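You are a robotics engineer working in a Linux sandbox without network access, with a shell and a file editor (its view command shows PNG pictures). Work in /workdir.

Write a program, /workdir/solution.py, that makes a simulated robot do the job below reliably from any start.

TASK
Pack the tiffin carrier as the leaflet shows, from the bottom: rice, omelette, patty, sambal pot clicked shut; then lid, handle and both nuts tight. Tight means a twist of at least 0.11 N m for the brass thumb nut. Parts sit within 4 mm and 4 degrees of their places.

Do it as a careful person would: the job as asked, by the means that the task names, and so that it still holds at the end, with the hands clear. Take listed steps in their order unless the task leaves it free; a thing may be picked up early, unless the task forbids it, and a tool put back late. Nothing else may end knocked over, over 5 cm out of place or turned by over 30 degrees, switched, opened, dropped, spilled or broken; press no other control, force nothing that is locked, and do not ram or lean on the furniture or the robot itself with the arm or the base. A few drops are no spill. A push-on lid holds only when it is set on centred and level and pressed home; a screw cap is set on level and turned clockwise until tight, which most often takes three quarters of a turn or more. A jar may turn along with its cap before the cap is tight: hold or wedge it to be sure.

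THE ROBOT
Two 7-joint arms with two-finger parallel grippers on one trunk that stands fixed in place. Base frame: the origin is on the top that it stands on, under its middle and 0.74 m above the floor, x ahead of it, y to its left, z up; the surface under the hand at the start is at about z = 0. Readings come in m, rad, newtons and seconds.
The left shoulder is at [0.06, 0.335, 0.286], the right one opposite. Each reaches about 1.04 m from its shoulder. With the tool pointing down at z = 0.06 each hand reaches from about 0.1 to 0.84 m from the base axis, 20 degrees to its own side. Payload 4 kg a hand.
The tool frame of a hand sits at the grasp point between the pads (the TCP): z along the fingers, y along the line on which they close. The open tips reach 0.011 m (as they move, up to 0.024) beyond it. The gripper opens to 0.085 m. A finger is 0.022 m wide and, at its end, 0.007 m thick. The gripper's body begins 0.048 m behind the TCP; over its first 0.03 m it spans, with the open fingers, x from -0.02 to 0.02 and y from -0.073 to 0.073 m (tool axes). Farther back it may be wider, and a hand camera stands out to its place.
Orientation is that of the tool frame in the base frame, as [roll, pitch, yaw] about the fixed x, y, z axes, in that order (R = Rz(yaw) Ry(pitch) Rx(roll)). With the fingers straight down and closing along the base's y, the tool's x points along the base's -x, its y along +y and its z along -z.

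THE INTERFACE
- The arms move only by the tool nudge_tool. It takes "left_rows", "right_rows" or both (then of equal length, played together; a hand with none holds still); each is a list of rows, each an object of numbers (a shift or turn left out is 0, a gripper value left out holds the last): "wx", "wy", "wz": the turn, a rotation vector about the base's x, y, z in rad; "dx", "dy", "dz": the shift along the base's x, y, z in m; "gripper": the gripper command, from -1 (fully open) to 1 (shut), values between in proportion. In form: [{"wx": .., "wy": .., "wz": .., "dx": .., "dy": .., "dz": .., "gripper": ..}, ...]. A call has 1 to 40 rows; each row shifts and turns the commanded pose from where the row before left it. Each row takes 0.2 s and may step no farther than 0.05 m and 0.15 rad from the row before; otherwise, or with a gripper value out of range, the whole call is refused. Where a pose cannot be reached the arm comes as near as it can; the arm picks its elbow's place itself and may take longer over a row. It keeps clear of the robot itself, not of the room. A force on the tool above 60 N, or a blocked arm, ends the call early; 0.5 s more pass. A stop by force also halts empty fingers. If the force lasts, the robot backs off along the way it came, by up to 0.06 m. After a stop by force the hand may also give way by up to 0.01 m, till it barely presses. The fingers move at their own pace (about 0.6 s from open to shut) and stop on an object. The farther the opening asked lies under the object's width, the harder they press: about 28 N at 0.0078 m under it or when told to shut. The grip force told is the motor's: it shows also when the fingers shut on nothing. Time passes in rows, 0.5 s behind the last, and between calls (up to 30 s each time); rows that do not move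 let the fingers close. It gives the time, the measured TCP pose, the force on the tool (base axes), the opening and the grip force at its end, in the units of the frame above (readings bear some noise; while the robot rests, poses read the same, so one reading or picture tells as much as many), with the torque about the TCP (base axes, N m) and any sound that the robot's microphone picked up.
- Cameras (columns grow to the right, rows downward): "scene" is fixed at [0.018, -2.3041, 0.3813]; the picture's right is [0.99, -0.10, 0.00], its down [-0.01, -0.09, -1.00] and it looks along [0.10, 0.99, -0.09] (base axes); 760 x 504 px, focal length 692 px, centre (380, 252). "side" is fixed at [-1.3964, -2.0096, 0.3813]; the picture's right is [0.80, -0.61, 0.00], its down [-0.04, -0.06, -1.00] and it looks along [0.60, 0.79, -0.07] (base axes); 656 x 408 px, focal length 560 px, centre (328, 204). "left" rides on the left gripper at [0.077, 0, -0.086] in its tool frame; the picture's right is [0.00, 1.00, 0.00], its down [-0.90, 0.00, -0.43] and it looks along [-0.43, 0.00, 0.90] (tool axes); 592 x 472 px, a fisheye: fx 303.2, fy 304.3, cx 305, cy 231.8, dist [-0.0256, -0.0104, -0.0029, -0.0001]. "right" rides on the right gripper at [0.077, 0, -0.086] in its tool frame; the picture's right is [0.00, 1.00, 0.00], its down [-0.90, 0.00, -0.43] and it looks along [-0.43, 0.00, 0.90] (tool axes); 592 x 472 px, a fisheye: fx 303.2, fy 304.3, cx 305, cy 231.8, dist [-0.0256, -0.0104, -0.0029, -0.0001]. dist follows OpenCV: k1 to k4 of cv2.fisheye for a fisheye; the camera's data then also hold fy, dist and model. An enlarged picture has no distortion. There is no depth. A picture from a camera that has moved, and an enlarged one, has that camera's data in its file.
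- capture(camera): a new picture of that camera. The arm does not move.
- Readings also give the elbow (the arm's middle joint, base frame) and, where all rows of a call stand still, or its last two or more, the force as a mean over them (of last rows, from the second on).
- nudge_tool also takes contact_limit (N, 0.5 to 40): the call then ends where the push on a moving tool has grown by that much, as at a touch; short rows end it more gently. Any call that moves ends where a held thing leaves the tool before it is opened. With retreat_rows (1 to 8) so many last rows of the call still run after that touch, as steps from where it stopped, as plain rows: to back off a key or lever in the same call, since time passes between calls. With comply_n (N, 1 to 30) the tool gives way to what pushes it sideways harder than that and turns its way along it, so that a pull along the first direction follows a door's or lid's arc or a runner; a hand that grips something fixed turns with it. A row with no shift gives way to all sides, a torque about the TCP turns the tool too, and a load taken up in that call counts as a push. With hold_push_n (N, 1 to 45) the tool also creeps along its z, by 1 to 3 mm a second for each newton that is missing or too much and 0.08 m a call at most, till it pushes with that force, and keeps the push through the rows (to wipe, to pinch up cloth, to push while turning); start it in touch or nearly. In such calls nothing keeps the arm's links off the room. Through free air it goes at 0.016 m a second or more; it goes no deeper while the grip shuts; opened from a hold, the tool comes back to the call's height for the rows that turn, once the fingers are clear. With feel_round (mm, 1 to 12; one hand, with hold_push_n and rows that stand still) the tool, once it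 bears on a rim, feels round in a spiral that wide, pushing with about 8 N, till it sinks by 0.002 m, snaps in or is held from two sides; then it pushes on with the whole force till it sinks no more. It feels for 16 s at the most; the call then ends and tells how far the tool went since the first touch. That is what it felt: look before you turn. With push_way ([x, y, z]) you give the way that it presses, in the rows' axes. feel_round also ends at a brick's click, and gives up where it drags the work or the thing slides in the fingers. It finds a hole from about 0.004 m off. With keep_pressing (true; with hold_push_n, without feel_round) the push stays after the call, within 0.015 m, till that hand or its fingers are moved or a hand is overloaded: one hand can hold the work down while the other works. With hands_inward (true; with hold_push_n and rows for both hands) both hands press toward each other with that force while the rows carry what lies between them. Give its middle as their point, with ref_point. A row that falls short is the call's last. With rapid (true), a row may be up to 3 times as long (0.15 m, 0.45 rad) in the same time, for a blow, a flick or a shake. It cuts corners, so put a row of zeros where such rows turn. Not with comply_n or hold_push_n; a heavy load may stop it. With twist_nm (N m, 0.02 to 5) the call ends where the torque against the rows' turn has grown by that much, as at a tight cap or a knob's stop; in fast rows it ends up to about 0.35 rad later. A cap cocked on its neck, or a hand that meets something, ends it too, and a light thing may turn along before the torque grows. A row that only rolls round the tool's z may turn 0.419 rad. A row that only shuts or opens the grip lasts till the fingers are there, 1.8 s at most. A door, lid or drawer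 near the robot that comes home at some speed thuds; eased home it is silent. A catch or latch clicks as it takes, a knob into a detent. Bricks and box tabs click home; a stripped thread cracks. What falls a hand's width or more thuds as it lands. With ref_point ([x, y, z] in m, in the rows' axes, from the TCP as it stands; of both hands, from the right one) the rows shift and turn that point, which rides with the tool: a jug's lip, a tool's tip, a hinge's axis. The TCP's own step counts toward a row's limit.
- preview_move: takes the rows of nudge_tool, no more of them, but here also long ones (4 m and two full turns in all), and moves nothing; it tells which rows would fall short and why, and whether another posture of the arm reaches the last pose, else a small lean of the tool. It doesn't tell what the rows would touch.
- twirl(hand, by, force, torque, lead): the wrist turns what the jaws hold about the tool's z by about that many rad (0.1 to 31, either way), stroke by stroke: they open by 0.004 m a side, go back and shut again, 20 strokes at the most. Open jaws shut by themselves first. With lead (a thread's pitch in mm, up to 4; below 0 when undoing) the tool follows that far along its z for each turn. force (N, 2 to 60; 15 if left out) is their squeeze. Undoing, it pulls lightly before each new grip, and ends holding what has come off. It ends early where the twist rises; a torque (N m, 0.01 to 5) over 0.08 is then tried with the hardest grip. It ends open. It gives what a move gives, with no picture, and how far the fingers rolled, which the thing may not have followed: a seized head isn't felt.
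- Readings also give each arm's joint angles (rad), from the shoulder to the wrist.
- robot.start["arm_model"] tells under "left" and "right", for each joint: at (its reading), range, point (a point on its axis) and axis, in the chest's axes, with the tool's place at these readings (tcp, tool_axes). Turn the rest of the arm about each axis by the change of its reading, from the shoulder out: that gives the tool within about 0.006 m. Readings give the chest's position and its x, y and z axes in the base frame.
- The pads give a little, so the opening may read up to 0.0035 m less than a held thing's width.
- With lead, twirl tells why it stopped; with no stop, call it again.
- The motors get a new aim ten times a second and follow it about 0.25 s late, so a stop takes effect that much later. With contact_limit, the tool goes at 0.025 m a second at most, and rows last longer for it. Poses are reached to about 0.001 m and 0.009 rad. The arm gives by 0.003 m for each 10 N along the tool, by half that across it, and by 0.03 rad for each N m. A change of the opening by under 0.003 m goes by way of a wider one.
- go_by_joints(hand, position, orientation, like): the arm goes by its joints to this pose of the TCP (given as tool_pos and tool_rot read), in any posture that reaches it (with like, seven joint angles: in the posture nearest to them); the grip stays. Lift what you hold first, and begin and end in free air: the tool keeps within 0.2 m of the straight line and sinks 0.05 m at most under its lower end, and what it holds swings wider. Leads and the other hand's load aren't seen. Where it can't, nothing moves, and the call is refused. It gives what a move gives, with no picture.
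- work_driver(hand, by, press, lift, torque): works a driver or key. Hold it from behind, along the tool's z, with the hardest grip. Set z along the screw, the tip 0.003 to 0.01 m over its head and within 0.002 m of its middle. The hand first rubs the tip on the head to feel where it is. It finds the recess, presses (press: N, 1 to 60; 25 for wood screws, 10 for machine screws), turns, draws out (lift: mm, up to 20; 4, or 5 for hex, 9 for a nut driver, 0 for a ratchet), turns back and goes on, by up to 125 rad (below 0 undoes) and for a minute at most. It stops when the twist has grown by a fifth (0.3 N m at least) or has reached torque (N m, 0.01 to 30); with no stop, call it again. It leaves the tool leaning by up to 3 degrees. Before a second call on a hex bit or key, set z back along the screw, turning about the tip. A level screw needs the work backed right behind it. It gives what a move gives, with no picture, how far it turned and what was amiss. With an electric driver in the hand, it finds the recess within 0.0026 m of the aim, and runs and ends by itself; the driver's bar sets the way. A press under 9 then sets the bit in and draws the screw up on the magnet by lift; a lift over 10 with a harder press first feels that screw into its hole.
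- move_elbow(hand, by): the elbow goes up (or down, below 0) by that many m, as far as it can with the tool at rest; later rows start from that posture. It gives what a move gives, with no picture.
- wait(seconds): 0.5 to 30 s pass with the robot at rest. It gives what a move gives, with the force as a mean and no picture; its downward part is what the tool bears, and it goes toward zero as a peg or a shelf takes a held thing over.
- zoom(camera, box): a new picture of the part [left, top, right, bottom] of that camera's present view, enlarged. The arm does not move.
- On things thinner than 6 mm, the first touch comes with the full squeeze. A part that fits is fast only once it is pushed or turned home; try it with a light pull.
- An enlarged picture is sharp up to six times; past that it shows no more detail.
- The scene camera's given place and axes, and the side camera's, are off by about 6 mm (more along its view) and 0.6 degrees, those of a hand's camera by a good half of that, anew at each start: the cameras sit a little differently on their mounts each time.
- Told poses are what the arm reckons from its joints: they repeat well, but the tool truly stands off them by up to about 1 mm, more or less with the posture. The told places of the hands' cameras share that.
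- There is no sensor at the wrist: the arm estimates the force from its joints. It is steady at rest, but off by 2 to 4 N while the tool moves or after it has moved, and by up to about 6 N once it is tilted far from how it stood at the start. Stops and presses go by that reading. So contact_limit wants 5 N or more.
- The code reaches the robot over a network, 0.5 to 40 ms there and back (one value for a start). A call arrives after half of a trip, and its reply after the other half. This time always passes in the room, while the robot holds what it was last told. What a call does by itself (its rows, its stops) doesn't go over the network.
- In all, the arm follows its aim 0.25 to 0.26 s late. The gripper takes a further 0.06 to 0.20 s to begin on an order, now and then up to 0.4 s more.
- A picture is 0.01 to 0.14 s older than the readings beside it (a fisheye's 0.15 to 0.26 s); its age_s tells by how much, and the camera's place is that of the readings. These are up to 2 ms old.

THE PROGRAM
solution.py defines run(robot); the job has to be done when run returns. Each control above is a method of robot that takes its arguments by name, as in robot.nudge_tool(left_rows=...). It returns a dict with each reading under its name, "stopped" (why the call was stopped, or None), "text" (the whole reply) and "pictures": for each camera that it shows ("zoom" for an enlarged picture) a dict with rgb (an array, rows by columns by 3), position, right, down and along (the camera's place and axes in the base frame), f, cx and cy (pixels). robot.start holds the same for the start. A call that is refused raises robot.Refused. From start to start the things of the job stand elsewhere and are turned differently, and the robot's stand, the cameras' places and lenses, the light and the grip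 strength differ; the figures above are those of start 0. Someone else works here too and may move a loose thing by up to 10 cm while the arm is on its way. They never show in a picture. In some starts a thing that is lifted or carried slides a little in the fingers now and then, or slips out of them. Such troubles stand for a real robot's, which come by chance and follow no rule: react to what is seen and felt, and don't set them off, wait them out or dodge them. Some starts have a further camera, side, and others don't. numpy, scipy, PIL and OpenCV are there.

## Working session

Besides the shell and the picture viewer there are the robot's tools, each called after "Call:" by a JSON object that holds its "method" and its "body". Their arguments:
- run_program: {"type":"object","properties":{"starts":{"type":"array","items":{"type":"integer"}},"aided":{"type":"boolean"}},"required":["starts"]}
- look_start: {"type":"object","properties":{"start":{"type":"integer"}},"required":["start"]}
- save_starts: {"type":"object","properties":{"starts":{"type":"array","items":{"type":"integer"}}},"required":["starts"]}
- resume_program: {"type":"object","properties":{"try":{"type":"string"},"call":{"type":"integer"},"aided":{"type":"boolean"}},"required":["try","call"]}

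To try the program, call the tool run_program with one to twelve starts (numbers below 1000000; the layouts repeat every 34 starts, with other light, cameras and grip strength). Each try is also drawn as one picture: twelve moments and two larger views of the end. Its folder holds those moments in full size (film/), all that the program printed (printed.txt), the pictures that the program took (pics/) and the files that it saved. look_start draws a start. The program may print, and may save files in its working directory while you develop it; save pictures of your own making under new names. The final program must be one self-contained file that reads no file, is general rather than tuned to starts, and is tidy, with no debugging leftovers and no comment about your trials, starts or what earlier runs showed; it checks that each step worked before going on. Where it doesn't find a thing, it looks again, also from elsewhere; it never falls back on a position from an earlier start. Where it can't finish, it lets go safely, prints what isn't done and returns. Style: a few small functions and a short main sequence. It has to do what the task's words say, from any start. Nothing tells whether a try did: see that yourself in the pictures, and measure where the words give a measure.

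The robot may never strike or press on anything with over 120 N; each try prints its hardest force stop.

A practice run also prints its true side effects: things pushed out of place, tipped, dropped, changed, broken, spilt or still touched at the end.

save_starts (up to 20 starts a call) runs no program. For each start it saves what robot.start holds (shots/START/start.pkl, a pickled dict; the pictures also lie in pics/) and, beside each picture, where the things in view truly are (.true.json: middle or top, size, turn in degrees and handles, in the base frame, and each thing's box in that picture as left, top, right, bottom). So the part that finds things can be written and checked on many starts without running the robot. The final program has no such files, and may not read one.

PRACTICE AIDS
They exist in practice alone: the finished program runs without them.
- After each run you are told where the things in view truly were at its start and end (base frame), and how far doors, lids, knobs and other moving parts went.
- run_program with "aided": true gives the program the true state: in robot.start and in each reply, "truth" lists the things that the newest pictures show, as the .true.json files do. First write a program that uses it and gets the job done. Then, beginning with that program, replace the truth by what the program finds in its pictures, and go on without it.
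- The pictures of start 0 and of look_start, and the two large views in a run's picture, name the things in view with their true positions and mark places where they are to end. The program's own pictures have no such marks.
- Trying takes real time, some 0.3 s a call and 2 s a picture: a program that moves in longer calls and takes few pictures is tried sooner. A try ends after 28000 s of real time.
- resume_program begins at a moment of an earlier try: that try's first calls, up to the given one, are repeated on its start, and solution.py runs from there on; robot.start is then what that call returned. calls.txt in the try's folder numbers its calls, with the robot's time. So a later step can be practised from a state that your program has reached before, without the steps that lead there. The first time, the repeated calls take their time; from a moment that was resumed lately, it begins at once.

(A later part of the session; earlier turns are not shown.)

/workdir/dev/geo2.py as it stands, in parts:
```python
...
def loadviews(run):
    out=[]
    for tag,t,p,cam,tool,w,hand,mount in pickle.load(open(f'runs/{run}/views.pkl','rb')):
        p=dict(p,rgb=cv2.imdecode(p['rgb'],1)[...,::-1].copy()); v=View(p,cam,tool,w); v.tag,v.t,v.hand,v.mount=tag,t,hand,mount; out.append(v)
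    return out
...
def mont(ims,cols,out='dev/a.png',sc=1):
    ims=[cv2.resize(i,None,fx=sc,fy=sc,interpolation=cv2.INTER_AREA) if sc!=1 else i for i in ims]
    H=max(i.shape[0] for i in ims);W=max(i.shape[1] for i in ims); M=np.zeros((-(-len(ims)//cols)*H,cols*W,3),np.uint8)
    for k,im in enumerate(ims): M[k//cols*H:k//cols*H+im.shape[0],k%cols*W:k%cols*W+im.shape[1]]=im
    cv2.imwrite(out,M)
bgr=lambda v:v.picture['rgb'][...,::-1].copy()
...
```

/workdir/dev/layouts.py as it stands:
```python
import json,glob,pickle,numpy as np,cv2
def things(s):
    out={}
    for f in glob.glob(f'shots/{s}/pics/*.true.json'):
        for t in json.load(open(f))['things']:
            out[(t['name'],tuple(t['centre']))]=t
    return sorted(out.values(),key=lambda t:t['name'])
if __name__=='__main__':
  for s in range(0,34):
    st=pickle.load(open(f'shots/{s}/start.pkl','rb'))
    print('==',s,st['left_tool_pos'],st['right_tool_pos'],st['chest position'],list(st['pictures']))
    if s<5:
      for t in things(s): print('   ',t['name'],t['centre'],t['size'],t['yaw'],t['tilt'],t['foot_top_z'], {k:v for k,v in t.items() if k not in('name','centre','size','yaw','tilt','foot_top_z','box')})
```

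Call:
{"method": "run_program", "body": {"starts": [0,2,7,9,11,15,17,18,21,26,30,33], "aided": true}}

```text
start 0: the program ran to its end; ended at 59 s after 31 calls; force stops 0; side effects: none; picture: runs/008_start0/film.png
truly, at the start (base frame, m): tiffin frame middle [0.269, 0.201, 0.119], turned -12.0 degrees; enamel tin middle [0.218, 0.391, 0.031], turned -130.0 degrees; enamel tin middle [0.413, 0.412, 0.031], turned -90.0 degrees; enamel tin middle [0.197, 0.021, 0.031], turned -157.0 degrees; enamel tin middle [0.436, 0.052, 0.031], turned 176.0 degrees; rice mound middle [0.576, 0.492, 0.016], turned -128.0 degrees; spring onion omelette middle [0.309, 0.601, 0.017], turned 137.0 degrees; potato patty middle [0.498, -0.247, 0.016], turned 80.0 degrees; sambal pot middle [0.379, -0.159, 0.02], turned 79.0 degrees; enamel lid middle [0.164, 0.613, 0.018], turned 166.0 degrees; carrying handle middle [0.453, 0.212, 0.032], turned -90.0 degrees; sambal pot lid middle [0.467, -0.159, 0.014], turned -34.0 degrees; brass thumb nut middle [0.328, 0.071, 0.016], turned 11.0 degrees; brass thumb nut middle [0.17, -0.222, 0.011], turned 154.0 degrees; beige prep board middle [0.338, 0.212, 0.004], turned -90.0 degrees; tiffin leaflet middle [0.635, 0.206, 0.133], turned -90.0 degrees
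truly, at the end (base frame, m): tiffin frame middle [0.269, 0.201, 0.119], turned -12.0 degrees; enamel tin middle [0.218, 0.391, 0.031], turned -130.0 degrees; enamel tin middle [0.413, 0.412, 0.031], turned -90.0 degrees; enamel tin middle [0.197, 0.021, 0.031], turned -157.0 degrees; enamel tin middle [0.436, 0.052, 0.031], turned 176.0 degrees; rice mound middle [0.576, 0.492, 0.016], turned -128.0 degrees; spring onion omelette middle [0.309, 0.601, 0.017], turned 137.0 degrees; potato patty middle [0.498, -0.247, 0.016], turned 80.0 degrees; sambal pot middle [0.379, -0.159, 0.02], turned 79.0 degrees; enamel lid middle [0.164, 0.613, 0.018], turned 166.0 degrees; carrying handle middle [0.453, 0.212, 0.032], turned -90.0 degrees; sambal pot lid middle [0.467, -0.159, 0.014], turned -34.0 degrees; brass thumb nut middle [0.328, 0.071, 0.016], turned 11.0 degrees; brass thumb nut middle [0.17, -0.222, 0.011], turned 154.0 degrees; white prep board middle [0.293, -0.117, -0.116], turned -90.0 degrees
real 94 s, robot 59 s, calls 31, cpu 3

start 2: the program ran to its end; ended at 30 s after 16 calls; force stops 0; side effects: none; picture: runs/008_start2/film.png
truly, at the start (base frame, m): tiffin frame middle [0.353, 0.087, 0.119], turned 86.0 degrees; enamel tin middle [0.192, 0.321, 0.031], turned -102.0 degrees; enamel tin middle [0.4, 0.322, 0.031], turned -72.0 degrees; enamel tin middle [0.148, -0.042, 0.028], turned -157.0 degrees; enamel tin middle [0.413, -0.088, 0.031], turned -90.0 degrees; rice mound middle [0.195, 0.468, 0.024], turned 102.0 degrees; spring onion omelette middle [0.22, 0.566, 0.016], turned 163.0 degrees; potato patty middle [0.332, -0.321, 0.019], turned -87.0 degrees; sambal pot middle [0.589, -0.272, 0.012], turned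 39.0 degrees; enamel lid middle [0.46, 0.573, 0.018], turned 62.0 degrees; carrying handle middle [0.453, 0.112, 0.032], turned -90.0 degrees; sambal pot lid middle [0.361, -0.228, 0.014], turned -74.0 degrees; brass thumb nut middle [0.019, -0.169, 0.008], turned -74.0 degrees; brass thumb nut middle [0.451, -0.333, 0.016], turned 31.0 degrees; beige prep board middle [0.338, 0.112, 0.004], turned -90.0 degrees; tiffin leaflet middle [0.631, 0.093, 0.133], turned -90.0 degrees
truly, at the end (base frame, m): tiffin frame middle [0.353, 0.087, 0.119], turned 86.0 degrees; enamel tin middle [0.192, 0.321, 0.031], turned -102.0 degrees; enamel tin middle [0.4, 0.322, 0.031], turned -72.0 degrees; enamel tin middle [0.148, -0.042, 0.028], turned -157.0 degrees; enamel tin middle [0.413, -0.088, 0.031], turned -90.0 degrees; rice mound middle [0.195, 0.468, 0.024], turned 102.0 degrees; spring onion omelette middle [0.22, 0.566, 0.016], turned 163.0 degrees; potato patty middle [0.332, -0.321, 0.019], turned -87.0 degrees; sambal pot middle [0.589, -0.272, 0.012], turned 39.0 degrees; enamel lid middle [0.46, 0.573, 0.018], turned 62.0 degrees; carrying handle middle [0.453, 0.112, 0.032], turned -90.0 degrees; sambal pot lid middle [0.361, -0.228, 0.014], turned -74.0 degrees; brass thumb nut middle [0.019, -0.169, 0.008], turned -74.0 degrees; brass thumb nut middle [0.451, -0.333, 0.016], turned 31.0 degrees; beige prep board middle [0.338, 0.112, 0.004], turned -90.0 degrees; tiffin leaflet middle [0.631, 0.093, 0.133], turned -90.0 degrees
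real 55 s, robot 30 s, calls 16, cpu 3

start 7: the program ran to its end; ended at 0 s after 2 calls; force stops 0; side effects: none; picture: runs/008_start7/film.png
truly, at the start (base frame, m): tiffin frame middle [0.161, -0.061, 0.119], turned -126.0 degrees; enamel tin middle [0.163, 0.159, 0.031], turned 174.0 degrees; enamel tin middle [0.353, 0.102, 0.031], turned 2.0 degrees; enamel tin middle [0.204, -0.246, 0.031], turned -91.0 degrees; enamel tin middle [0.359, -0.226, 0.031], turned 176.0 degrees; rice mound middle [0.334, 0.211, 0.024], turned 163.0 degrees; spring onion omelette middle [0.264, 0.415, 0.014], turned -26.0 degrees; potato patty middle [0.012, -0.218, 0.011], turned 31.0 degrees; sambal pot middle [0.327, -0.328, 0.02], turned -13.0 degrees; enamel lid middle [0.389, 0.337, 0.02], turned 91.0 degrees; carrying handle middle [0.363, -0.02, 0.032], turned 158.0 degrees; sambal pot lid middle [0.403, -0.486, 0.014], turned 139.0 degrees; brass thumb nut middle [0.268, -0.517, 0.008], turned -101.0 degrees; brass thumb nut middle [0.533, -0.408, 0.008], turned -91.0 degrees; tiffin leaflet middle [0.58, -0.062, 0.133], turned -88.0 degrees; beige prep board middle [0.286, -0.047, 0.004], turned -91.0 degrees
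truly, at the end (base frame, m): tiffin frame middle [0.161, -0.061, 0.119], turned -126.0 degrees; enamel tin middle [0.163, 0.159, 0.031], turned 174.0 degrees; enamel tin middle [0.353, 0.102, 0.031], turned 2.0 degrees; enamel tin middle [0.204, -0.246, 0.031], turned -91.0 degrees; enamel tin middle [0.359, -0.226, 0.031], turned 176.0 degrees; rice mound middle [0.334, 0.211, 0.024], turned 163.0 degrees; spring onion omelette middle [0.264, 0.415, 0.014], turned -26.0 degrees; potato patty middle [0.012, -0.218, 0.011], turned 31.0 degrees; sambal pot middle [0.327, -0.328, 0.02], turned -13.0 degrees; enamel lid middle [0.389, 0.337, 0.02], turned 91.0 degrees; carrying handle middle [0.363, -0.02, 0.032], turned 158.0 degrees; sambal pot lid middle [0.403, -0.486, 0.014], turned 139.0 degrees; brass thumb nut middle [0.268, -0.517, 0.008], turned -101.0 degrees; brass thumb nut middle [0.533, -0.408, 0.008], turned -91.0 degrees; tiffin leaflet middle [0.58, -0.062, 0.133], turned -88.0 degrees; beige prep board middle [0.286, -0.047, 0.004], turned -91.0 degrees
Traceback (most recent call last):
  File "solution.py", line 519, in main
    m=a.mount; a.calibrate(); d=difference(inverse(m)@a.mount,np.eye(4)); print(a.hand,d[:3]*1e3,np.degrees(d[3:]))
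               ~~~~~~~~~~~^^
  File "solution.py", line 379, in calibrate
    raise Trouble(f"the {self.hand} camera does not show its fingers")
<run_path>.Trouble: the left camera does not show its fingers
real 6 s, robot 0 s, calls 2, cpu 1

start 9: the program ran to its end; ended at 54 s after 31 calls; force stops 0; side effects: none; picture: runs/008_start9/film.png
truly, at the start (base frame, m): tiffin frame middle [0.323, 0.012, 0.119], turned -90.0 degrees; enamel tin middle [0.258, 0.212, 0.031], turned -90.0 degrees; enamel tin middle [0.413, 0.212, 0.031], turned -90.0 degrees; enamel tin middle [0.162, -0.158, 0.029], turned 169.0 degrees; enamel tin middle [0.433, -0.208, 0.031], turned 105.0 degrees; rice mound middle [0.17, 0.345, 0.022], turned -107.0 degrees; spring onion omelette middle [0.267, 0.459, 0.017], turned -46.0 degrees; potato patty middle [0.17, -0.314, 0.017], turned 146.0 degrees; sambal pot middle [0.29, -0.115, 0.02], turned -80.0 degrees; enamel lid middle [0.465, 0.442, 0.02], turned 168.0 degrees; carrying handle middle [0.494, 0.008, 0.032], turned -84.0 degrees; sambal pot lid middle [0.207, -0.452, 0.011], turned 70.0 degrees; brass thumb nut middle [0.439, -0.031, 0.016], turned -178.0 degrees; brass thumb nut middle [0.512, -0.388, 0.012], turned 94.0 degrees; beige prep board middle [0.338, 0.012, 0.004], turned -90.0 degrees; tiffin leaflet middle [0.628, -0.004, 0.133], turned -91.0 degrees
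truly, at the end (base frame, m): tiffin frame middle [0.323, 0.012, 0.119], turned -90.0 degrees; enamel tin middle [0.258, 0.212, 0.031], turned -90.0 degrees; enamel tin middle [0.413, 0.212, 0.031], turned -90.0 degrees; enamel tin middle [0.162, -0.158, 0.029], turned 169.0 degrees; enamel tin middle [0.433, -0.208, 0.031], turned 105.0 degrees; rice mound middle [0.17, 0.345, 0.022], turned -107.0 degrees; spring onion omelette middle [0.267, 0.459, 0.017], turned -46.0 degrees; potato patty middle [0.17, -0.314, 0.017], turned 146.0 degrees; sambal pot middle [0.29, -0.115, 0.02], turned -80.0 degrees; enamel lid middle [0.465, 0.442, 0.02], turned 168.0 degrees; carrying handle middle [0.494, 0.008, 0.032], turned -84.0 degrees; sambal pot lid middle [0.207, -0.452, 0.011], turned 70.0 degrees; brass thumb nut middle [0.439, -0.031, 0.016], turned -178.0 degrees; brass thumb nut middle [0.512, -0.388, 0.012], turned 94.0 degrees
real 87 s, robot 54 s, calls 31, cpu 4

start 11: the program ran to its end; ended at 34 s after 16 calls; force stops 0; side effects: none; picture: runs/008_start11/film.png
truly, at the start (base frame, m): tiffin frame middle [0.265, -0.159, 0.119], turned 161.0 degrees; enamel tin middle [0.213, 0.073, 0.031], turned -6.0 degrees; enamel tin middle [0.413, 0.012, 0.031], turned -90.0 degrees; enamel tin middle [0.236, -0.349, 0.031], turned -1.0 degrees; enamel tin middle [0.428, -0.406, 0.031], turned 2.0 degrees; rice mound middle [0.069, 0.192, 0.016], turned 115.0 degrees; spring onion omelette middle [0.229, 0.338, 0.009], turned 137.0 degrees; potato patty middle [0.26, -0.514, 0.019], turned -157.0 degrees; sambal pot middle [0.443, -0.63, 0.02], turned 154.0 degrees; enamel lid middle [0.403, 0.276, 0.018], turned 74.0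 degrees; carrying handle middle [0.453, -0.188, 0.032], turned -90.0 degrees; sambal pot lid middle [0.343, -0.604, 0.014], turned -71.0 degrees; brass thumb nut middle [0.245, -0.592, 0.016], turned -6.0 degrees; brass thumb nut middle [0.199, -0.707, 0.008], turned -9.0 degrees; tiffin leaflet middle [0.621, -0.171, 0.133], turned -91.0 degrees; beige prep board middle [0.338, -0.188, 0.004], turned -90.0 degrees
truly, at the end (base frame, m): tiffin frame middle [0.265, -0.159, 0.119], turned 161.0 degrees; enamel tin middle [0.213, 0.073, 0.031], turned -6.0 degrees; enamel tin middle [0.413, 0.012, 0.031], turned -90.0 degrees; enamel tin middle [0.236, -0.349, 0.031], turned -1.0 degrees; enamel tin middle [0.428, -0.406, 0.031], turned 2.0 degrees; rice mound middle [0.069, 0.192, 0.016], turned 115.0 degrees; spring onion omelette middle [0.229, 0.338, 0.009], turned 137.0 degrees; potato patty middle [0.26, -0.514, 0.019], turned -157.0 degrees; sambal pot middle [0.443, -0.63, 0.02], turned 154.0 degrees; enamel lid middle [0.403, 0.276, 0.018], turned 74.0 degrees; carrying handle middle [0.453, -0.188, 0.032], turned -90.0 degrees; sambal pot lid middle [0.343, -0.604, 0.014], turned -71.0 degrees; brass thumb nut middle [0.245, -0.592, 0.016], turned -6.0 degrees; brass thumb nut middle [0.199, -0.707, 0.008], turned -9.0 degrees; beige prep board middle [0.338, -0.188, 0.004], turned -90.0 degrees
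real 56 s, robot 34 s, calls 16, cpu 4

start 15: the program ran to its end; ended at 34 s after 16 calls; force stops 0; side effects: none; picture: runs/008_start15/film.png
truly, at the start (base frame, m): tiffin frame middle [0.323, -0.188, 0.119], turned -90.0 degrees; enamel tin middle [0.258, 0.012, 0.031], turned -90.0 degrees; enamel tin middle [0.413, 0.012, 0.031], turned -90.0 degrees; enamel tin middle [0.168, -0.53, 0.03], turned 149.0 degrees; enamel tin middle [0.413, -0.388, 0.031], turned -90.0 degrees; rice mound middle [0.186, 0.138, 0.024], turned 5.0 degrees; spring onion omelette middle [0.324, 0.258, 0.017], turned 105.0 degrees; potato patty middle [0.227, -0.72, 0.011], turned 2.0 degrees; sambal pot middle [0.183, -0.392, 0.02], turned 118.0 degrees; enamel lid middle [0.429, 0.213, 0.02], turned 0.0 degrees; carrying handle middle [0.462, -0.157, 0.032], turned 103.0 degrees; sambal pot lid middle [0.376, -0.724, 0.006], turned -165.0 degrees; brass thumb nut middle [0.226, -0.311, 0.016], turned -66.0 degrees; brass thumb nut middle [0.584, -0.483, 0.008], turned -89.0 degrees; beige prep board middle [0.338, -0.188, 0.004], turned -90.0 degrees; tiffin leaflet middle [0.626, -0.161, 0.133], turned -87.0 degrees
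truly, at the end (base frame, m): tiffin frame middle [0.323, -0.188, 0.119], turned -90.0 degrees; enamel tin middle [0.258, 0.012, 0.031], turned -90.0 degrees; enamel tin middle [0.413, 0.012, 0.031], turned -90.0 degrees; enamel tin middle [0.168, -0.53, 0.03], turned 149.0 degrees; enamel tin middle [0.413, -0.388, 0.031], turned -90.0 degrees; rice mound middle [0.186, 0.138, 0.024], turned 5.0 degrees; spring onion omelette middle [0.324, 0.258, 0.017], turned 105.0 degrees; potato patty middle [0.227, -0.72, 0.011], turned 2.0 degrees; sambal pot middle [0.183, -0.392, 0.02], turned 118.0 degrees; enamel lid middle [0.429, 0.213, 0.02], turned 0.0 degrees; carrying handle middle [0.462, -0.157, 0.032], turned 103.0 degrees; sambal pot lid middle [0.376, -0.724, 0.006], turned -165.0 degrees; brass thumb nut middle [0.226, -0.311, 0.016], turned -66.0 degrees; brass thumb nut middle [0.584, -0.483, 0.008], turned -89.0 degrees; beige prep board middle [0.338, -0.188, 0.004], turned -90.0 degrees
real 59 s, robot 34 s, calls 16, cpu 3

start 17: the program ran to its end; ended at 33 s after 16 calls; force stops 0; side effects: none; picture: runs/008_start17/film.png
truly, at the start (base frame, m): tiffin frame middle [0.25, -0.201, 0.119], turned 31.0 degrees; enamel tin middle [0.253, 0.054, 0.031], turned -120.0 degrees; enamel tin middle [0.413, 0.022, 0.031], turned -89.0 degrees; enamel tin middle [0.177, -0.533, 0.03], turned -78.0 degrees; enamel tin middle [0.419, -0.378, 0.031], turned -89.0 degrees; rice mound middle [0.15, 0.21, 0.02], turned -146.0 degrees; spring onion omelette middle [0.282, 0.315, 0.009], turned 69.0 degrees; potato patty middle [0.502, -0.679, 0.011], turned -58.0 degrees; sambal pot middle [0.597, -0.466, 0.012], turned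 -138.0 degrees; enamel lid middle [0.495, 0.203, 0.02], turned -8.0 degrees; carrying handle middle [0.456, -0.178, 0.032], turned -89.0 degrees; sambal pot lid middle [0.523, -0.593, 0.01], turned -14.0 degrees; brass thumb nut middle [0.289, -0.427, 0.016], turned -171.0 degrees; brass thumb nut middle [0.35, -0.737, 0.008], turned 180.0 degrees; tiffin leaflet middle [0.626, -0.174, 0.133], turned -92.0 degrees; beige prep board middle [0.341, -0.179, 0.004], turned -89.0 degrees
truly, at the end (base frame, m): tiffin frame middle [0.25, -0.201, 0.119], turned 31.0 degrees; enamel tin middle [0.253, 0.054, 0.031], turned -120.0 degrees; enamel tin middle [0.413, 0.022, 0.031], turned -89.0 degrees; enamel tin middle [0.177, -0.533, 0.03], turned -78.0 degrees; enamel tin middle [0.419, -0.378, 0.031], turned -89.0 degrees; rice mound middle [0.15, 0.21, 0.02], turned -146.0 degrees; spring onion omelette middle [0.282, 0.315, 0.009], turned 69.0 degrees; potato patty middle [0.502, -0.679, 0.011], turned -58.0 degrees; sambal pot middle [0.597, -0.466, 0.012], turned -138.0 degrees; enamel lid middle [0.495, 0.203, 0.02], turned -8.0 degrees; carrying handle middle [0.456, -0.178, 0.032], turned -89.0 degrees; sambal pot lid middle [0.523, -0.593, 0.01], turned -14.0 degrees; brass thumb nut middle [0.289, -0.427, 0.016], turned -171.0 degrees; brass thumb nut middle [0.35, -0.737, 0.008], turned 180.0 degrees; beige prep board middle [0.341, -0.179, 0.004], turned -89.0 degrees; tiffin leaflet middle [0.626, -0.174, 0.133], turned -92.0 degrees
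real 59 s, robot 33 s, calls 16, cpu 3

start 18: the program ran to its end; ended at 25 s after 16 calls; force stops 0; side effects: none; picture: runs/008_start18/film.png
truly, at the start (base frame, m): tiffin frame middle [0.223, -0.152, 0.119], turned 109.0 degrees; enamel tin middle [0.192, 0.042, 0.031], turned 5.0 degrees; enamel tin middle [0.377, 0.092, 0.031], turned -14.0 degrees; enamel tin middle [0.208, -0.338, 0.031], turned -90.0 degrees; enamel tin middle [0.363, -0.338, 0.031], turned -90.0 degrees; rice mound middle [0.052, 0.219, 0.016], turned 127.0 degrees; spring onion omelette middle [0.252, 0.306, 0.017], turned -135.0 degrees; potato patty middle [0.549, -0.615, 0.011], turned -107.0 degrees; sambal pot middle [0.118, -0.546, 0.018], turned -76.0 degrees; enamel lid middle [0.475, 0.256, 0.017], turned 111.0 degrees; carrying handle middle [0.403, -0.138, 0.032], turned -90.0 degrees; sambal pot lid middle [0.454, -0.503, 0.012], turned 169.0 degrees; brass thumb nut middle [0.544, -0.424, 0.008], turned 109.0 degrees; brass thumb nut middle [0.18, -0.631, 0.008], turned -137.0 degrees; tiffin leaflet middle [0.583, -0.16, 0.133], turned -89.0 degrees; beige prep board middle [0.288, -0.138, 0.004], turned -90.0 degrees
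truly, at the end (base frame, m): tiffin frame middle [0.223, -0.152, 0.119], turned 109.0 degrees; enamel tin middle [0.192, 0.042, 0.031], turned 5.0 degrees; enamel tin middle [0.377, 0.092, 0.031], turned -14.0 degrees; enamel tin middle [0.208, -0.338, 0.031], turned -90.0 degrees; enamel tin middle [0.363, -0.338, 0.031], turned -90.0 degrees; rice mound middle [0.052, 0.219, 0.016], turned 127.0 degrees; spring onion omelette middle [0.252, 0.306, 0.017], turned -135.0 degrees; potato patty middle [0.549, -0.615, 0.011], turned -107.0 degrees; sambal pot middle [0.118, -0.546, 0.018], turned -76.0 degrees; enamel lid middle [0.475, 0.256, 0.017], turned 111.0 degrees; carrying handle middle [0.403, -0.138, 0.032], turned -90.0 degrees; sambal pot lid middle [0.454, -0.503, 0.012], turned 169.0 degrees; brass thumb nut middle [0.544, -0.424, 0.008], turned 109.0 degrees; brass thumb nut middle [0.18, -0.631, 0.008], turned -137.0 degrees; beige prep board middle [0.288, -0.138, 0.004], turned -90.0 degrees; tiffin leaflet middle [0.583, -0.16, 0.133], turned -89.0 degrees
real 47 s, robot 25 s, calls 16, cpu 3

start 21: the program ran to its end; ended at 53 s after 31 calls; force stops 0; side effects: none; picture: runs/008_start21/film.png
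truly, at the start (base frame, m): tiffin frame middle [0.233, -0.009, 0.119], turned -73.0 degrees; enamel tin middle [0.203, 0.223, 0.031], turned -1.0 degrees; enamel tin middle [0.42, 0.205, 0.031], turned -19.0 degrees; enamel tin middle [0.242, -0.191, 0.031], turned 169.0 degrees; enamel tin middle [0.418, -0.22, 0.031], turned 95.0 degrees; rice mound middle [0.228, 0.347, 0.024], turned -90.0 degrees; spring onion omelette middle [0.211, 0.433, 0.017], turned 140.0 degrees; potato patty middle [0.36, -0.369, 0.019], turned -86.0 degrees; sambal pot middle [0.227, -0.411, 0.02], turned 109.0 degrees; enamel lid middle [0.395, 0.414, 0.02], turned -2.0 degrees; carrying handle middle [0.44, -0.017, 0.032], turned -61.0 degrees; sambal pot lid middle [0.331, -0.44, 0.013], turned -5.0 degrees; brass thumb nut middle [0.301, -0.506, 0.008], turned -68.0 degrees; brass thumb nut middle [0.507, -0.379, 0.009], turned 150.0 degrees; tiffin leaflet middle [0.634, -0.057, 0.133], turned -90.0 degrees; beige prep board middle [0.338, 0.012, 0.004], turned -90.0 degrees
truly, at the end (base frame, m): tiffin frame middle [0.233, -0.009, 0.119], turned -73.0 degrees; enamel tin middle [0.203, 0.223, 0.031], turned -1.0 degrees; enamel tin middle [0.42, 0.205, 0.031], turned -19.0 degrees; enamel tin middle [0.242, -0.191, 0.031], turned 169.0 degrees; enamel tin middle [0.418, -0.22, 0.031], turned 95.0 degrees; rice mound middle [0.228, 0.347, 0.024], turned -90.0 degrees; spring onion omelette middle [0.211, 0.433, 0.017], turned 140.0 degrees; potato patty middle [0.36, -0.369, 0.019], turned -86.0 degrees; sambal pot middle [0.227, -0.411, 0.02], turned 109.0 degrees; enamel lid middle [0.395, 0.414, 0.02], turned -2.0 degrees; carrying handle middle [0.44, -0.017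, 0.032], turned -61.0 degrees; sambal pot lid middle [0.331, -0.44, 0.013], turned -5.0 degrees; brass thumb nut middle [0.301, -0.506, 0.008], turned -68.0 degrees; brass thumb nut middle [0.507, -0.379, 0.009], turned 150.0 degrees; tiffin leaflet middle [0.634, -0.057, 0.133], turned -90.0 degrees
real 84 s, robot 52 s, calls 31, cpu 3

start 26: the program ran to its end; ended at 22 s after 16 calls; force stops 0; side effects: none; picture: runs/008_start26/film.png
truly, at the start (base frame, m): tiffin frame middle [0.271, -0.002, 0.119], turned -85.0 degrees; enamel tin middle [0.218, 0.212, 0.031], turned -21.0 degrees; enamel tin middle [0.409, 0.227, 0.031], turned -89.0 degrees; enamel tin middle [0.199, -0.211, 0.031], turned -28.0 degrees; enamel tin middle [0.415, -0.173, 0.031], turned -89.0 degrees; rice mound middle [0.319, 0.369, 0.024], turned 91.0 degrees; spring onion omelette middle [0.254, 0.457, 0.017], turned 86.0 degrees; potato patty middle [0.448, -0.502, 0.011], turned -79.0 degrees; sambal pot middle [0.501, -0.305, 0.02], turned -97.0 degrees; enamel lid middle [0.506, 0.443, 0.018], turned -24.0 degrees; carrying handle middle [0.452, 0.028, 0.032], turned -89.0 degrees; sambal pot lid middle [0.293, -0.343, 0.014], turned -59.0 degrees; brass thumb nut middle [0.499, -0.395, 0.016], turned -167.0 degrees; brass thumb nut middle [0.188, -0.41, 0.016], turned -24.0 degrees; tiffin leaflet middle [0.628, 0.029, 0.133], turned -88.0 degrees; beige prep board middle [0.337, 0.026, 0.004], turned -89.0 degrees
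truly, at the end (base frame, m): tiffin frame middle [0.271, -0.002, 0.119], turned -85.0 degrees; enamel tin middle [0.218, 0.212, 0.031], turned -21.0 degrees; enamel tin middle [0.409, 0.227, 0.031], turned -89.0 degrees; enamel tin middle [0.199, -0.211, 0.031], turned -28.0 degrees; enamel tin middle [0.415, -0.173, 0.031], turned -89.0 degrees; rice mound middle [0.319, 0.369, 0.024], turned 91.0 degrees; spring onion omelette middle [0.254, 0.457, 0.017], turned 86.0 degrees; potato patty middle [0.448, -0.502, 0.011], turned -79.0 degrees; sambal pot middle [0.501, -0.305, 0.02], turned -97.0 degrees; enamel lid middle [0.506, 0.443, 0.018], turned -24.0 degrees; carrying handle middle [0.452, 0.028, 0.032], turned -89.0 degrees; sambal pot lid middle [0.293, -0.343, 0.014], turned -59.0 degrees; brass thumb nut middle [0.499, -0.395, 0.016], turned -167.0 degrees; brass thumb nut middle [0.188, -0.41, 0.016], turned -24.0 degrees; beige prep board middle [0.337, 0.026, 0.004], turned -89.0 degrees
real 50 s, robot 22 s, calls 16, cpu 3

start 30: the program ran to its end; ended at 55 s after 31 calls; force stops 0; side effects: none; picture: runs/008_start30/film.png
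truly, at the start (base frame, m): tiffin frame middle [0.323, -0.088, 0.119], turned -90.0 degrees; enamel tin middle [0.258, 0.112, 0.031], turned -90.0 degrees; enamel tin middle [0.413, 0.112, 0.031], turned -90.0 degrees; enamel tin middle [0.258, -0.288, 0.031], turned -90.0 degrees; enamel tin middle [0.413, -0.288, 0.031], turned -90.0 degrees; rice mound middle [0.273, 0.237, 0.024], turned 163.0 degrees; spring onion omelette middle [0.251, 0.365, 0.016], turned -107.0 degrees; potato patty middle [0.109, -0.216, 0.011], turned 7.0 degrees; sambal pot middle [0.362, -0.471, 0.02], turned 115.0 degrees; enamel lid middle [0.491, 0.315, 0.02], turned -3.0 degrees; carrying handle middle [0.417, -0.115, 0.032], turned -89.0 degrees; sambal pot lid middle [0.264, -0.431, 0.014], turned -125.0 degrees; brass thumb nut middle [0.519, -0.357, 0.012], turned 87.0 degrees; brass thumb nut middle [0.472, -0.589, 0.008], turned -109.0 degrees; tiffin leaflet middle [0.633, -0.069, 0.133], turned -91.0 degrees; beige prep board middle [0.338, -0.088, 0.004], turned -90.0 degrees
truly, at the end (base frame, m): tiffin frame middle [0.323, -0.088, 0.119], turned -90.0 degrees; enamel tin middle [0.258, 0.112, 0.031], turned -90.0 degrees; enamel tin middle [0.413, 0.112, 0.031], turned -90.0 degrees; enamel tin middle [0.258, -0.288, 0.031], turned -90.0 degrees; enamel tin middle [0.413, -0.288, 0.031], turned -90.0 degrees; rice mound middle [0.273, 0.237, 0.024], turned 163.0 degrees; spring onion omelette middle [0.251, 0.365, 0.016], turned -107.0 degrees; potato patty middle [0.109, -0.216, 0.011], turned 7.0 degrees; sambal pot middle [0.362, -0.471, 0.02], turned 115.0 degrees; enamel lid middle [0.491, 0.315, 0.02], turned -3.0 degrees; carrying handle middle [0.417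, -0.115, 0.032], turned -89.0 degrees; sambal pot lid middle [0.264, -0.431, 0.014], turned -125.0 degrees; brass thumb nut middle [0.519, -0.357, 0.012], turned 87.0 degrees; brass thumb nut middle [0.472, -0.589, 0.008], turned -109.0 degrees; tiffin leaflet middle [0.633, -0.069, 0.133], turned -91.0 degrees; beige prep board middle [0.338, -0.088, 0.004], turned -90.0 degrees
real 91 s, robot 55 s, calls 31, cpu 3

start 33: the program ran to its end; ended at 53 s after 31 calls; force stops 0; side effects: none; picture: runs/008_start33/film.png
truly, at the start (base frame, m): tiffin frame middle [0.309, 0.008, 0.119], turned -90.0 degrees; enamel tin middle [0.267, 0.208, 0.031], turned -82.0 degrees; enamel tin middle [0.399, 0.208, 0.031], turned -90.0 degrees; enamel tin middle [0.245, -0.193, 0.031], turned -90.0 degrees; enamel tin middle [0.4, -0.192, 0.031], turned -90.0 degrees; rice mound middle [0.061, 0.167, 0.016], turned 60.0 degrees; spring onion omelette middle [0.307, 0.522, 0.009], turned 116.0 degrees; potato patty middle [0.278, -0.456, 0.015], turned 27.0 degrees; sambal pot middle [0.149, -0.053, 0.017], turned -61.0 degrees; enamel lid middle [0.477, 0.464, 0.019], turned 107.0 degrees; carrying handle middle [0.439, 0.008, 0.032], turned -90.0 degrees; sambal pot lid middle [0.575, -0.389, 0.006], turned 142.0 degrees; brass thumb nut middle [0.214, -0.451, 0.011], turned -62.0 degrees; brass thumb nut middle [0.37, -0.362, 0.016], turned 112.0 degrees; beige prep board middle [0.324, 0.008, 0.004], turned -90.0 degrees; tiffin leaflet middle [0.614, -0.034, 0.133], turned -93.0 degrees
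truly, at the end (base frame, m): tiffin frame middle [0.309, 0.008, 0.119], turned -90.0 degrees; enamel tin middle [0.267, 0.208, 0.031], turned -82.0 degrees; enamel tin middle [0.399, 0.208, 0.031], turned -90.0 degrees; enamel tin middle [0.245, -0.193, 0.031], turned -90.0 degrees; enamel tin middle [0.4, -0.192, 0.031], turned -90.0 degrees; rice mound middle [0.061, 0.167, 0.016], turned 60.0 degrees; spring onion omelette middle [0.307, 0.522, 0.009], turned 116.0 degrees; potato patty middle [0.278, -0.456, 0.015], turned 27.0 degrees; sambal pot middle [0.149, -0.053, 0.017], turned -61.0 degrees; enamel lid middle [0.477, 0.464, 0.019], turned 107.0 degrees; carrying handle middle [0.439, 0.008, 0.032], turned -90.0 degrees; sambal pot lid middle [0.575, -0.389, 0.006], turned 142.0 degrees; brass thumb nut middle [0.214, -0.451, 0.011], turned -62.0 degrees; brass thumb nut middle [0.37, -0.362, 0.016], turned 112.0 degrees
real 86 s, robot 52 s, calls 31, cpu 3
```

```bash
cd /workdir; ls -d --full-time -l runs/008_*/solution.py | cut -c35-
```

```text
6-12-23 18:25:29.100323166 +0000 runs/008_start0/solution.py
6-12-23 18:26:04.998886892 +0000 runs/008_start11/solution.py
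6-12-23 18:24:58.331321167 +0000 runs/008_start15/solution.py
6-12-23 18:24:58.185206304 +0000 runs/008_start17/solution.py
6-12-23 18:26:10.459751763 +0000 runs/008_start18/solution.py
6-12-23 18:24:57.217876257 +0000 runs/008_start2/solution.py
6-12-23 18:26:08.912316649 +0000 runs/008_start21/solution.py
6-12-23 18:25:33.755944720 +0000 runs/008_start26/solution.py
6-12-23 18:24:58.031129319 +0000 runs/008_start30/solution.py
6-12-23 18:25:30.734171775 +0000 runs/008_start33/solution.py
6-12-23 18:25:32.816382993 +0000 runs/008_start7/solution.py
6-12-23 18:26:06.915799407 +0000 runs/008_start9/solution.py
```

```bash
cd /workdir && head -qn2 runs/008_*/out.txt | cut -c1-80; python - <<'EOF'
exec(open('dev/geo2.py').read())
ims=[cv2.imread(f'runs/008_start7/pics/00{i}_zoom.png') for i in (1,2)]+[cv2.imread(f'runs/008_start9/pics/00{i}_zoom.png') for i in (1,2)]
for s in(0,9,21,30,33):
    ims+=[bgr(v) for v in loadviews(f'008_start{s}') if v.tag=='nut'][:3 if s in(9,30,0) else 1]
mont(ims,4,sc=.65)
EOF
```

```text
left [ 1.38  4.88 -5.42] [ 0.41  0.13 -0.22]
right [-2.36 -1.29 -0.37] [-0.09 -0.1   0.23]
left [3.9  0.45 0.64] [-0.1 -0.3 -0.1]
right [0.87 5.3  2.71] [0.14 0.05 0.15]
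left [ 3.86  0.01 -5.4 ] [ 0.22 -0.06  0.05]
right [-0.96  2.29  3.11] [0.17 0.03 0.15]
left [-1.75  1.06 -0.31] [0.04 0.32 0.17]
right [ 3.01 -0.83  2.8 ] [ 0.05  0.23 -0.08]
left [-0.15 -1.1   2.16] [ 0.24 -0.1   0.2 ]
right [-1.31 -1.28  0.53] [ 0.27  0.24 -0.06]
left [1.3  1.51 1.47] [-0.   -0.15 -0.08]
right [-1.28  3.36  2.27] [ 0.39 -0.53 -0.17]
left [-1.21  3.44  1.51] [-0.05  0.04  0.08]
right [ 2.7  -0.07  1.45] [-0.12 -0.39 -0.24]
left [ 2.49  1.36 -5.04] [ 0.13 -0.03 -0.13]
right [ 2.47 -1.21 -4.48] [-0.06 -0.43 -0.18]
left [-1.68 -2.36  0.16] [-0.18  0.09  0.03]
right [-0.9   2.52 -0.05] [-0.02  0.03 -0.26]
left [-0.72  0.43 -1.62] [-0.3  -0.17 -0.15]
right [ 2.57 -2.2   0.94] [-0.06  0.22 -0.03]
Traceback (most recent call last):
  File "solution.py", line 497, in run
left [ 3.41 -1.1   0.81] [-0.36  0.03  0.16]
right [6.87 1.44 7.23] [ 0.02 -0.03  0.06]
```

View /workdir/dev/a.png

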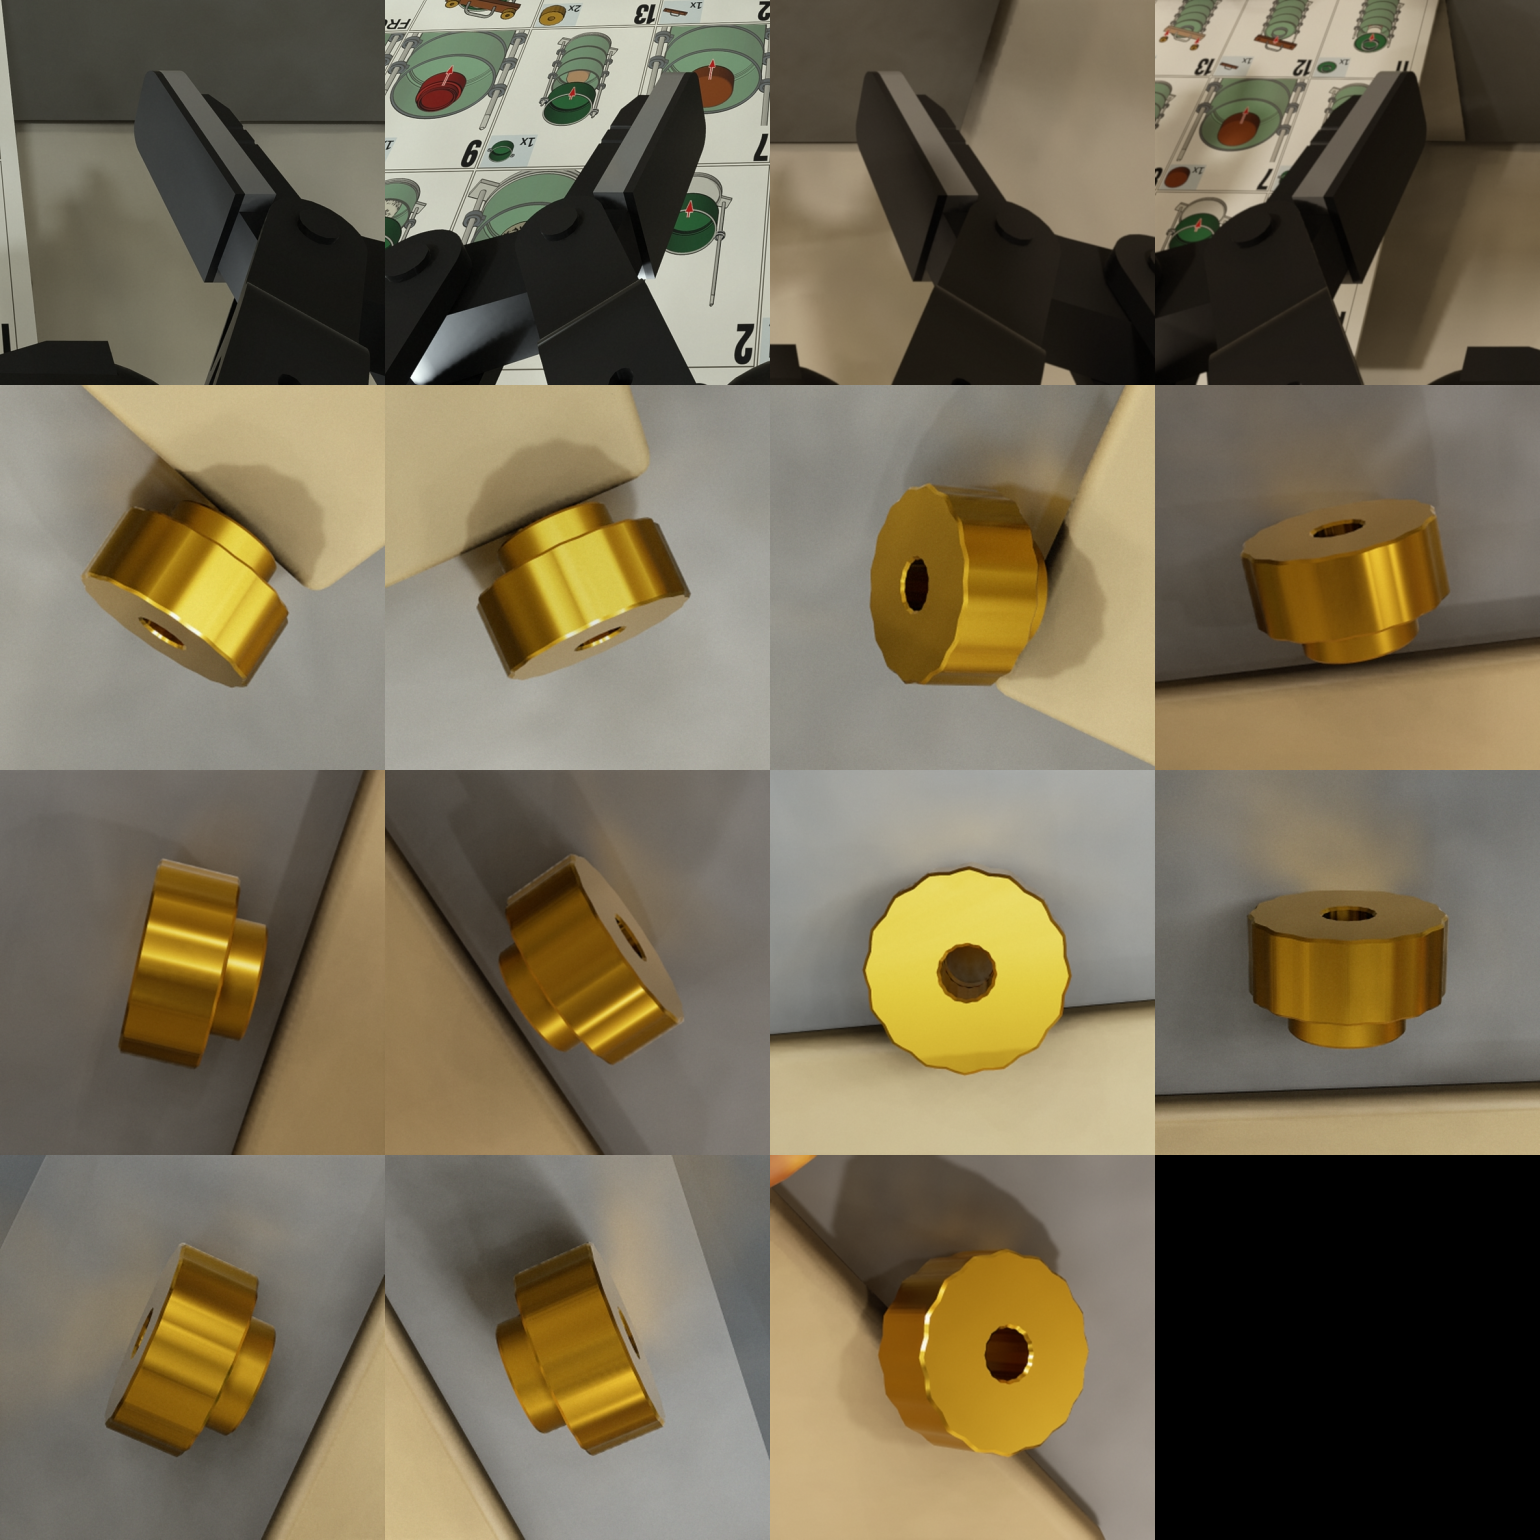

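```bash
cd /workdir && python - <<'EOF'
exec(open('dev/geo2.py').read())
ims=[]
for s in(2,18,33):
    ims+=[bgr(v) for v in loadviews(f'008_start{s}') if v.tag=='survey']
mont(ims,4,sc=.8)
EOF
```

```text
(no output)
```

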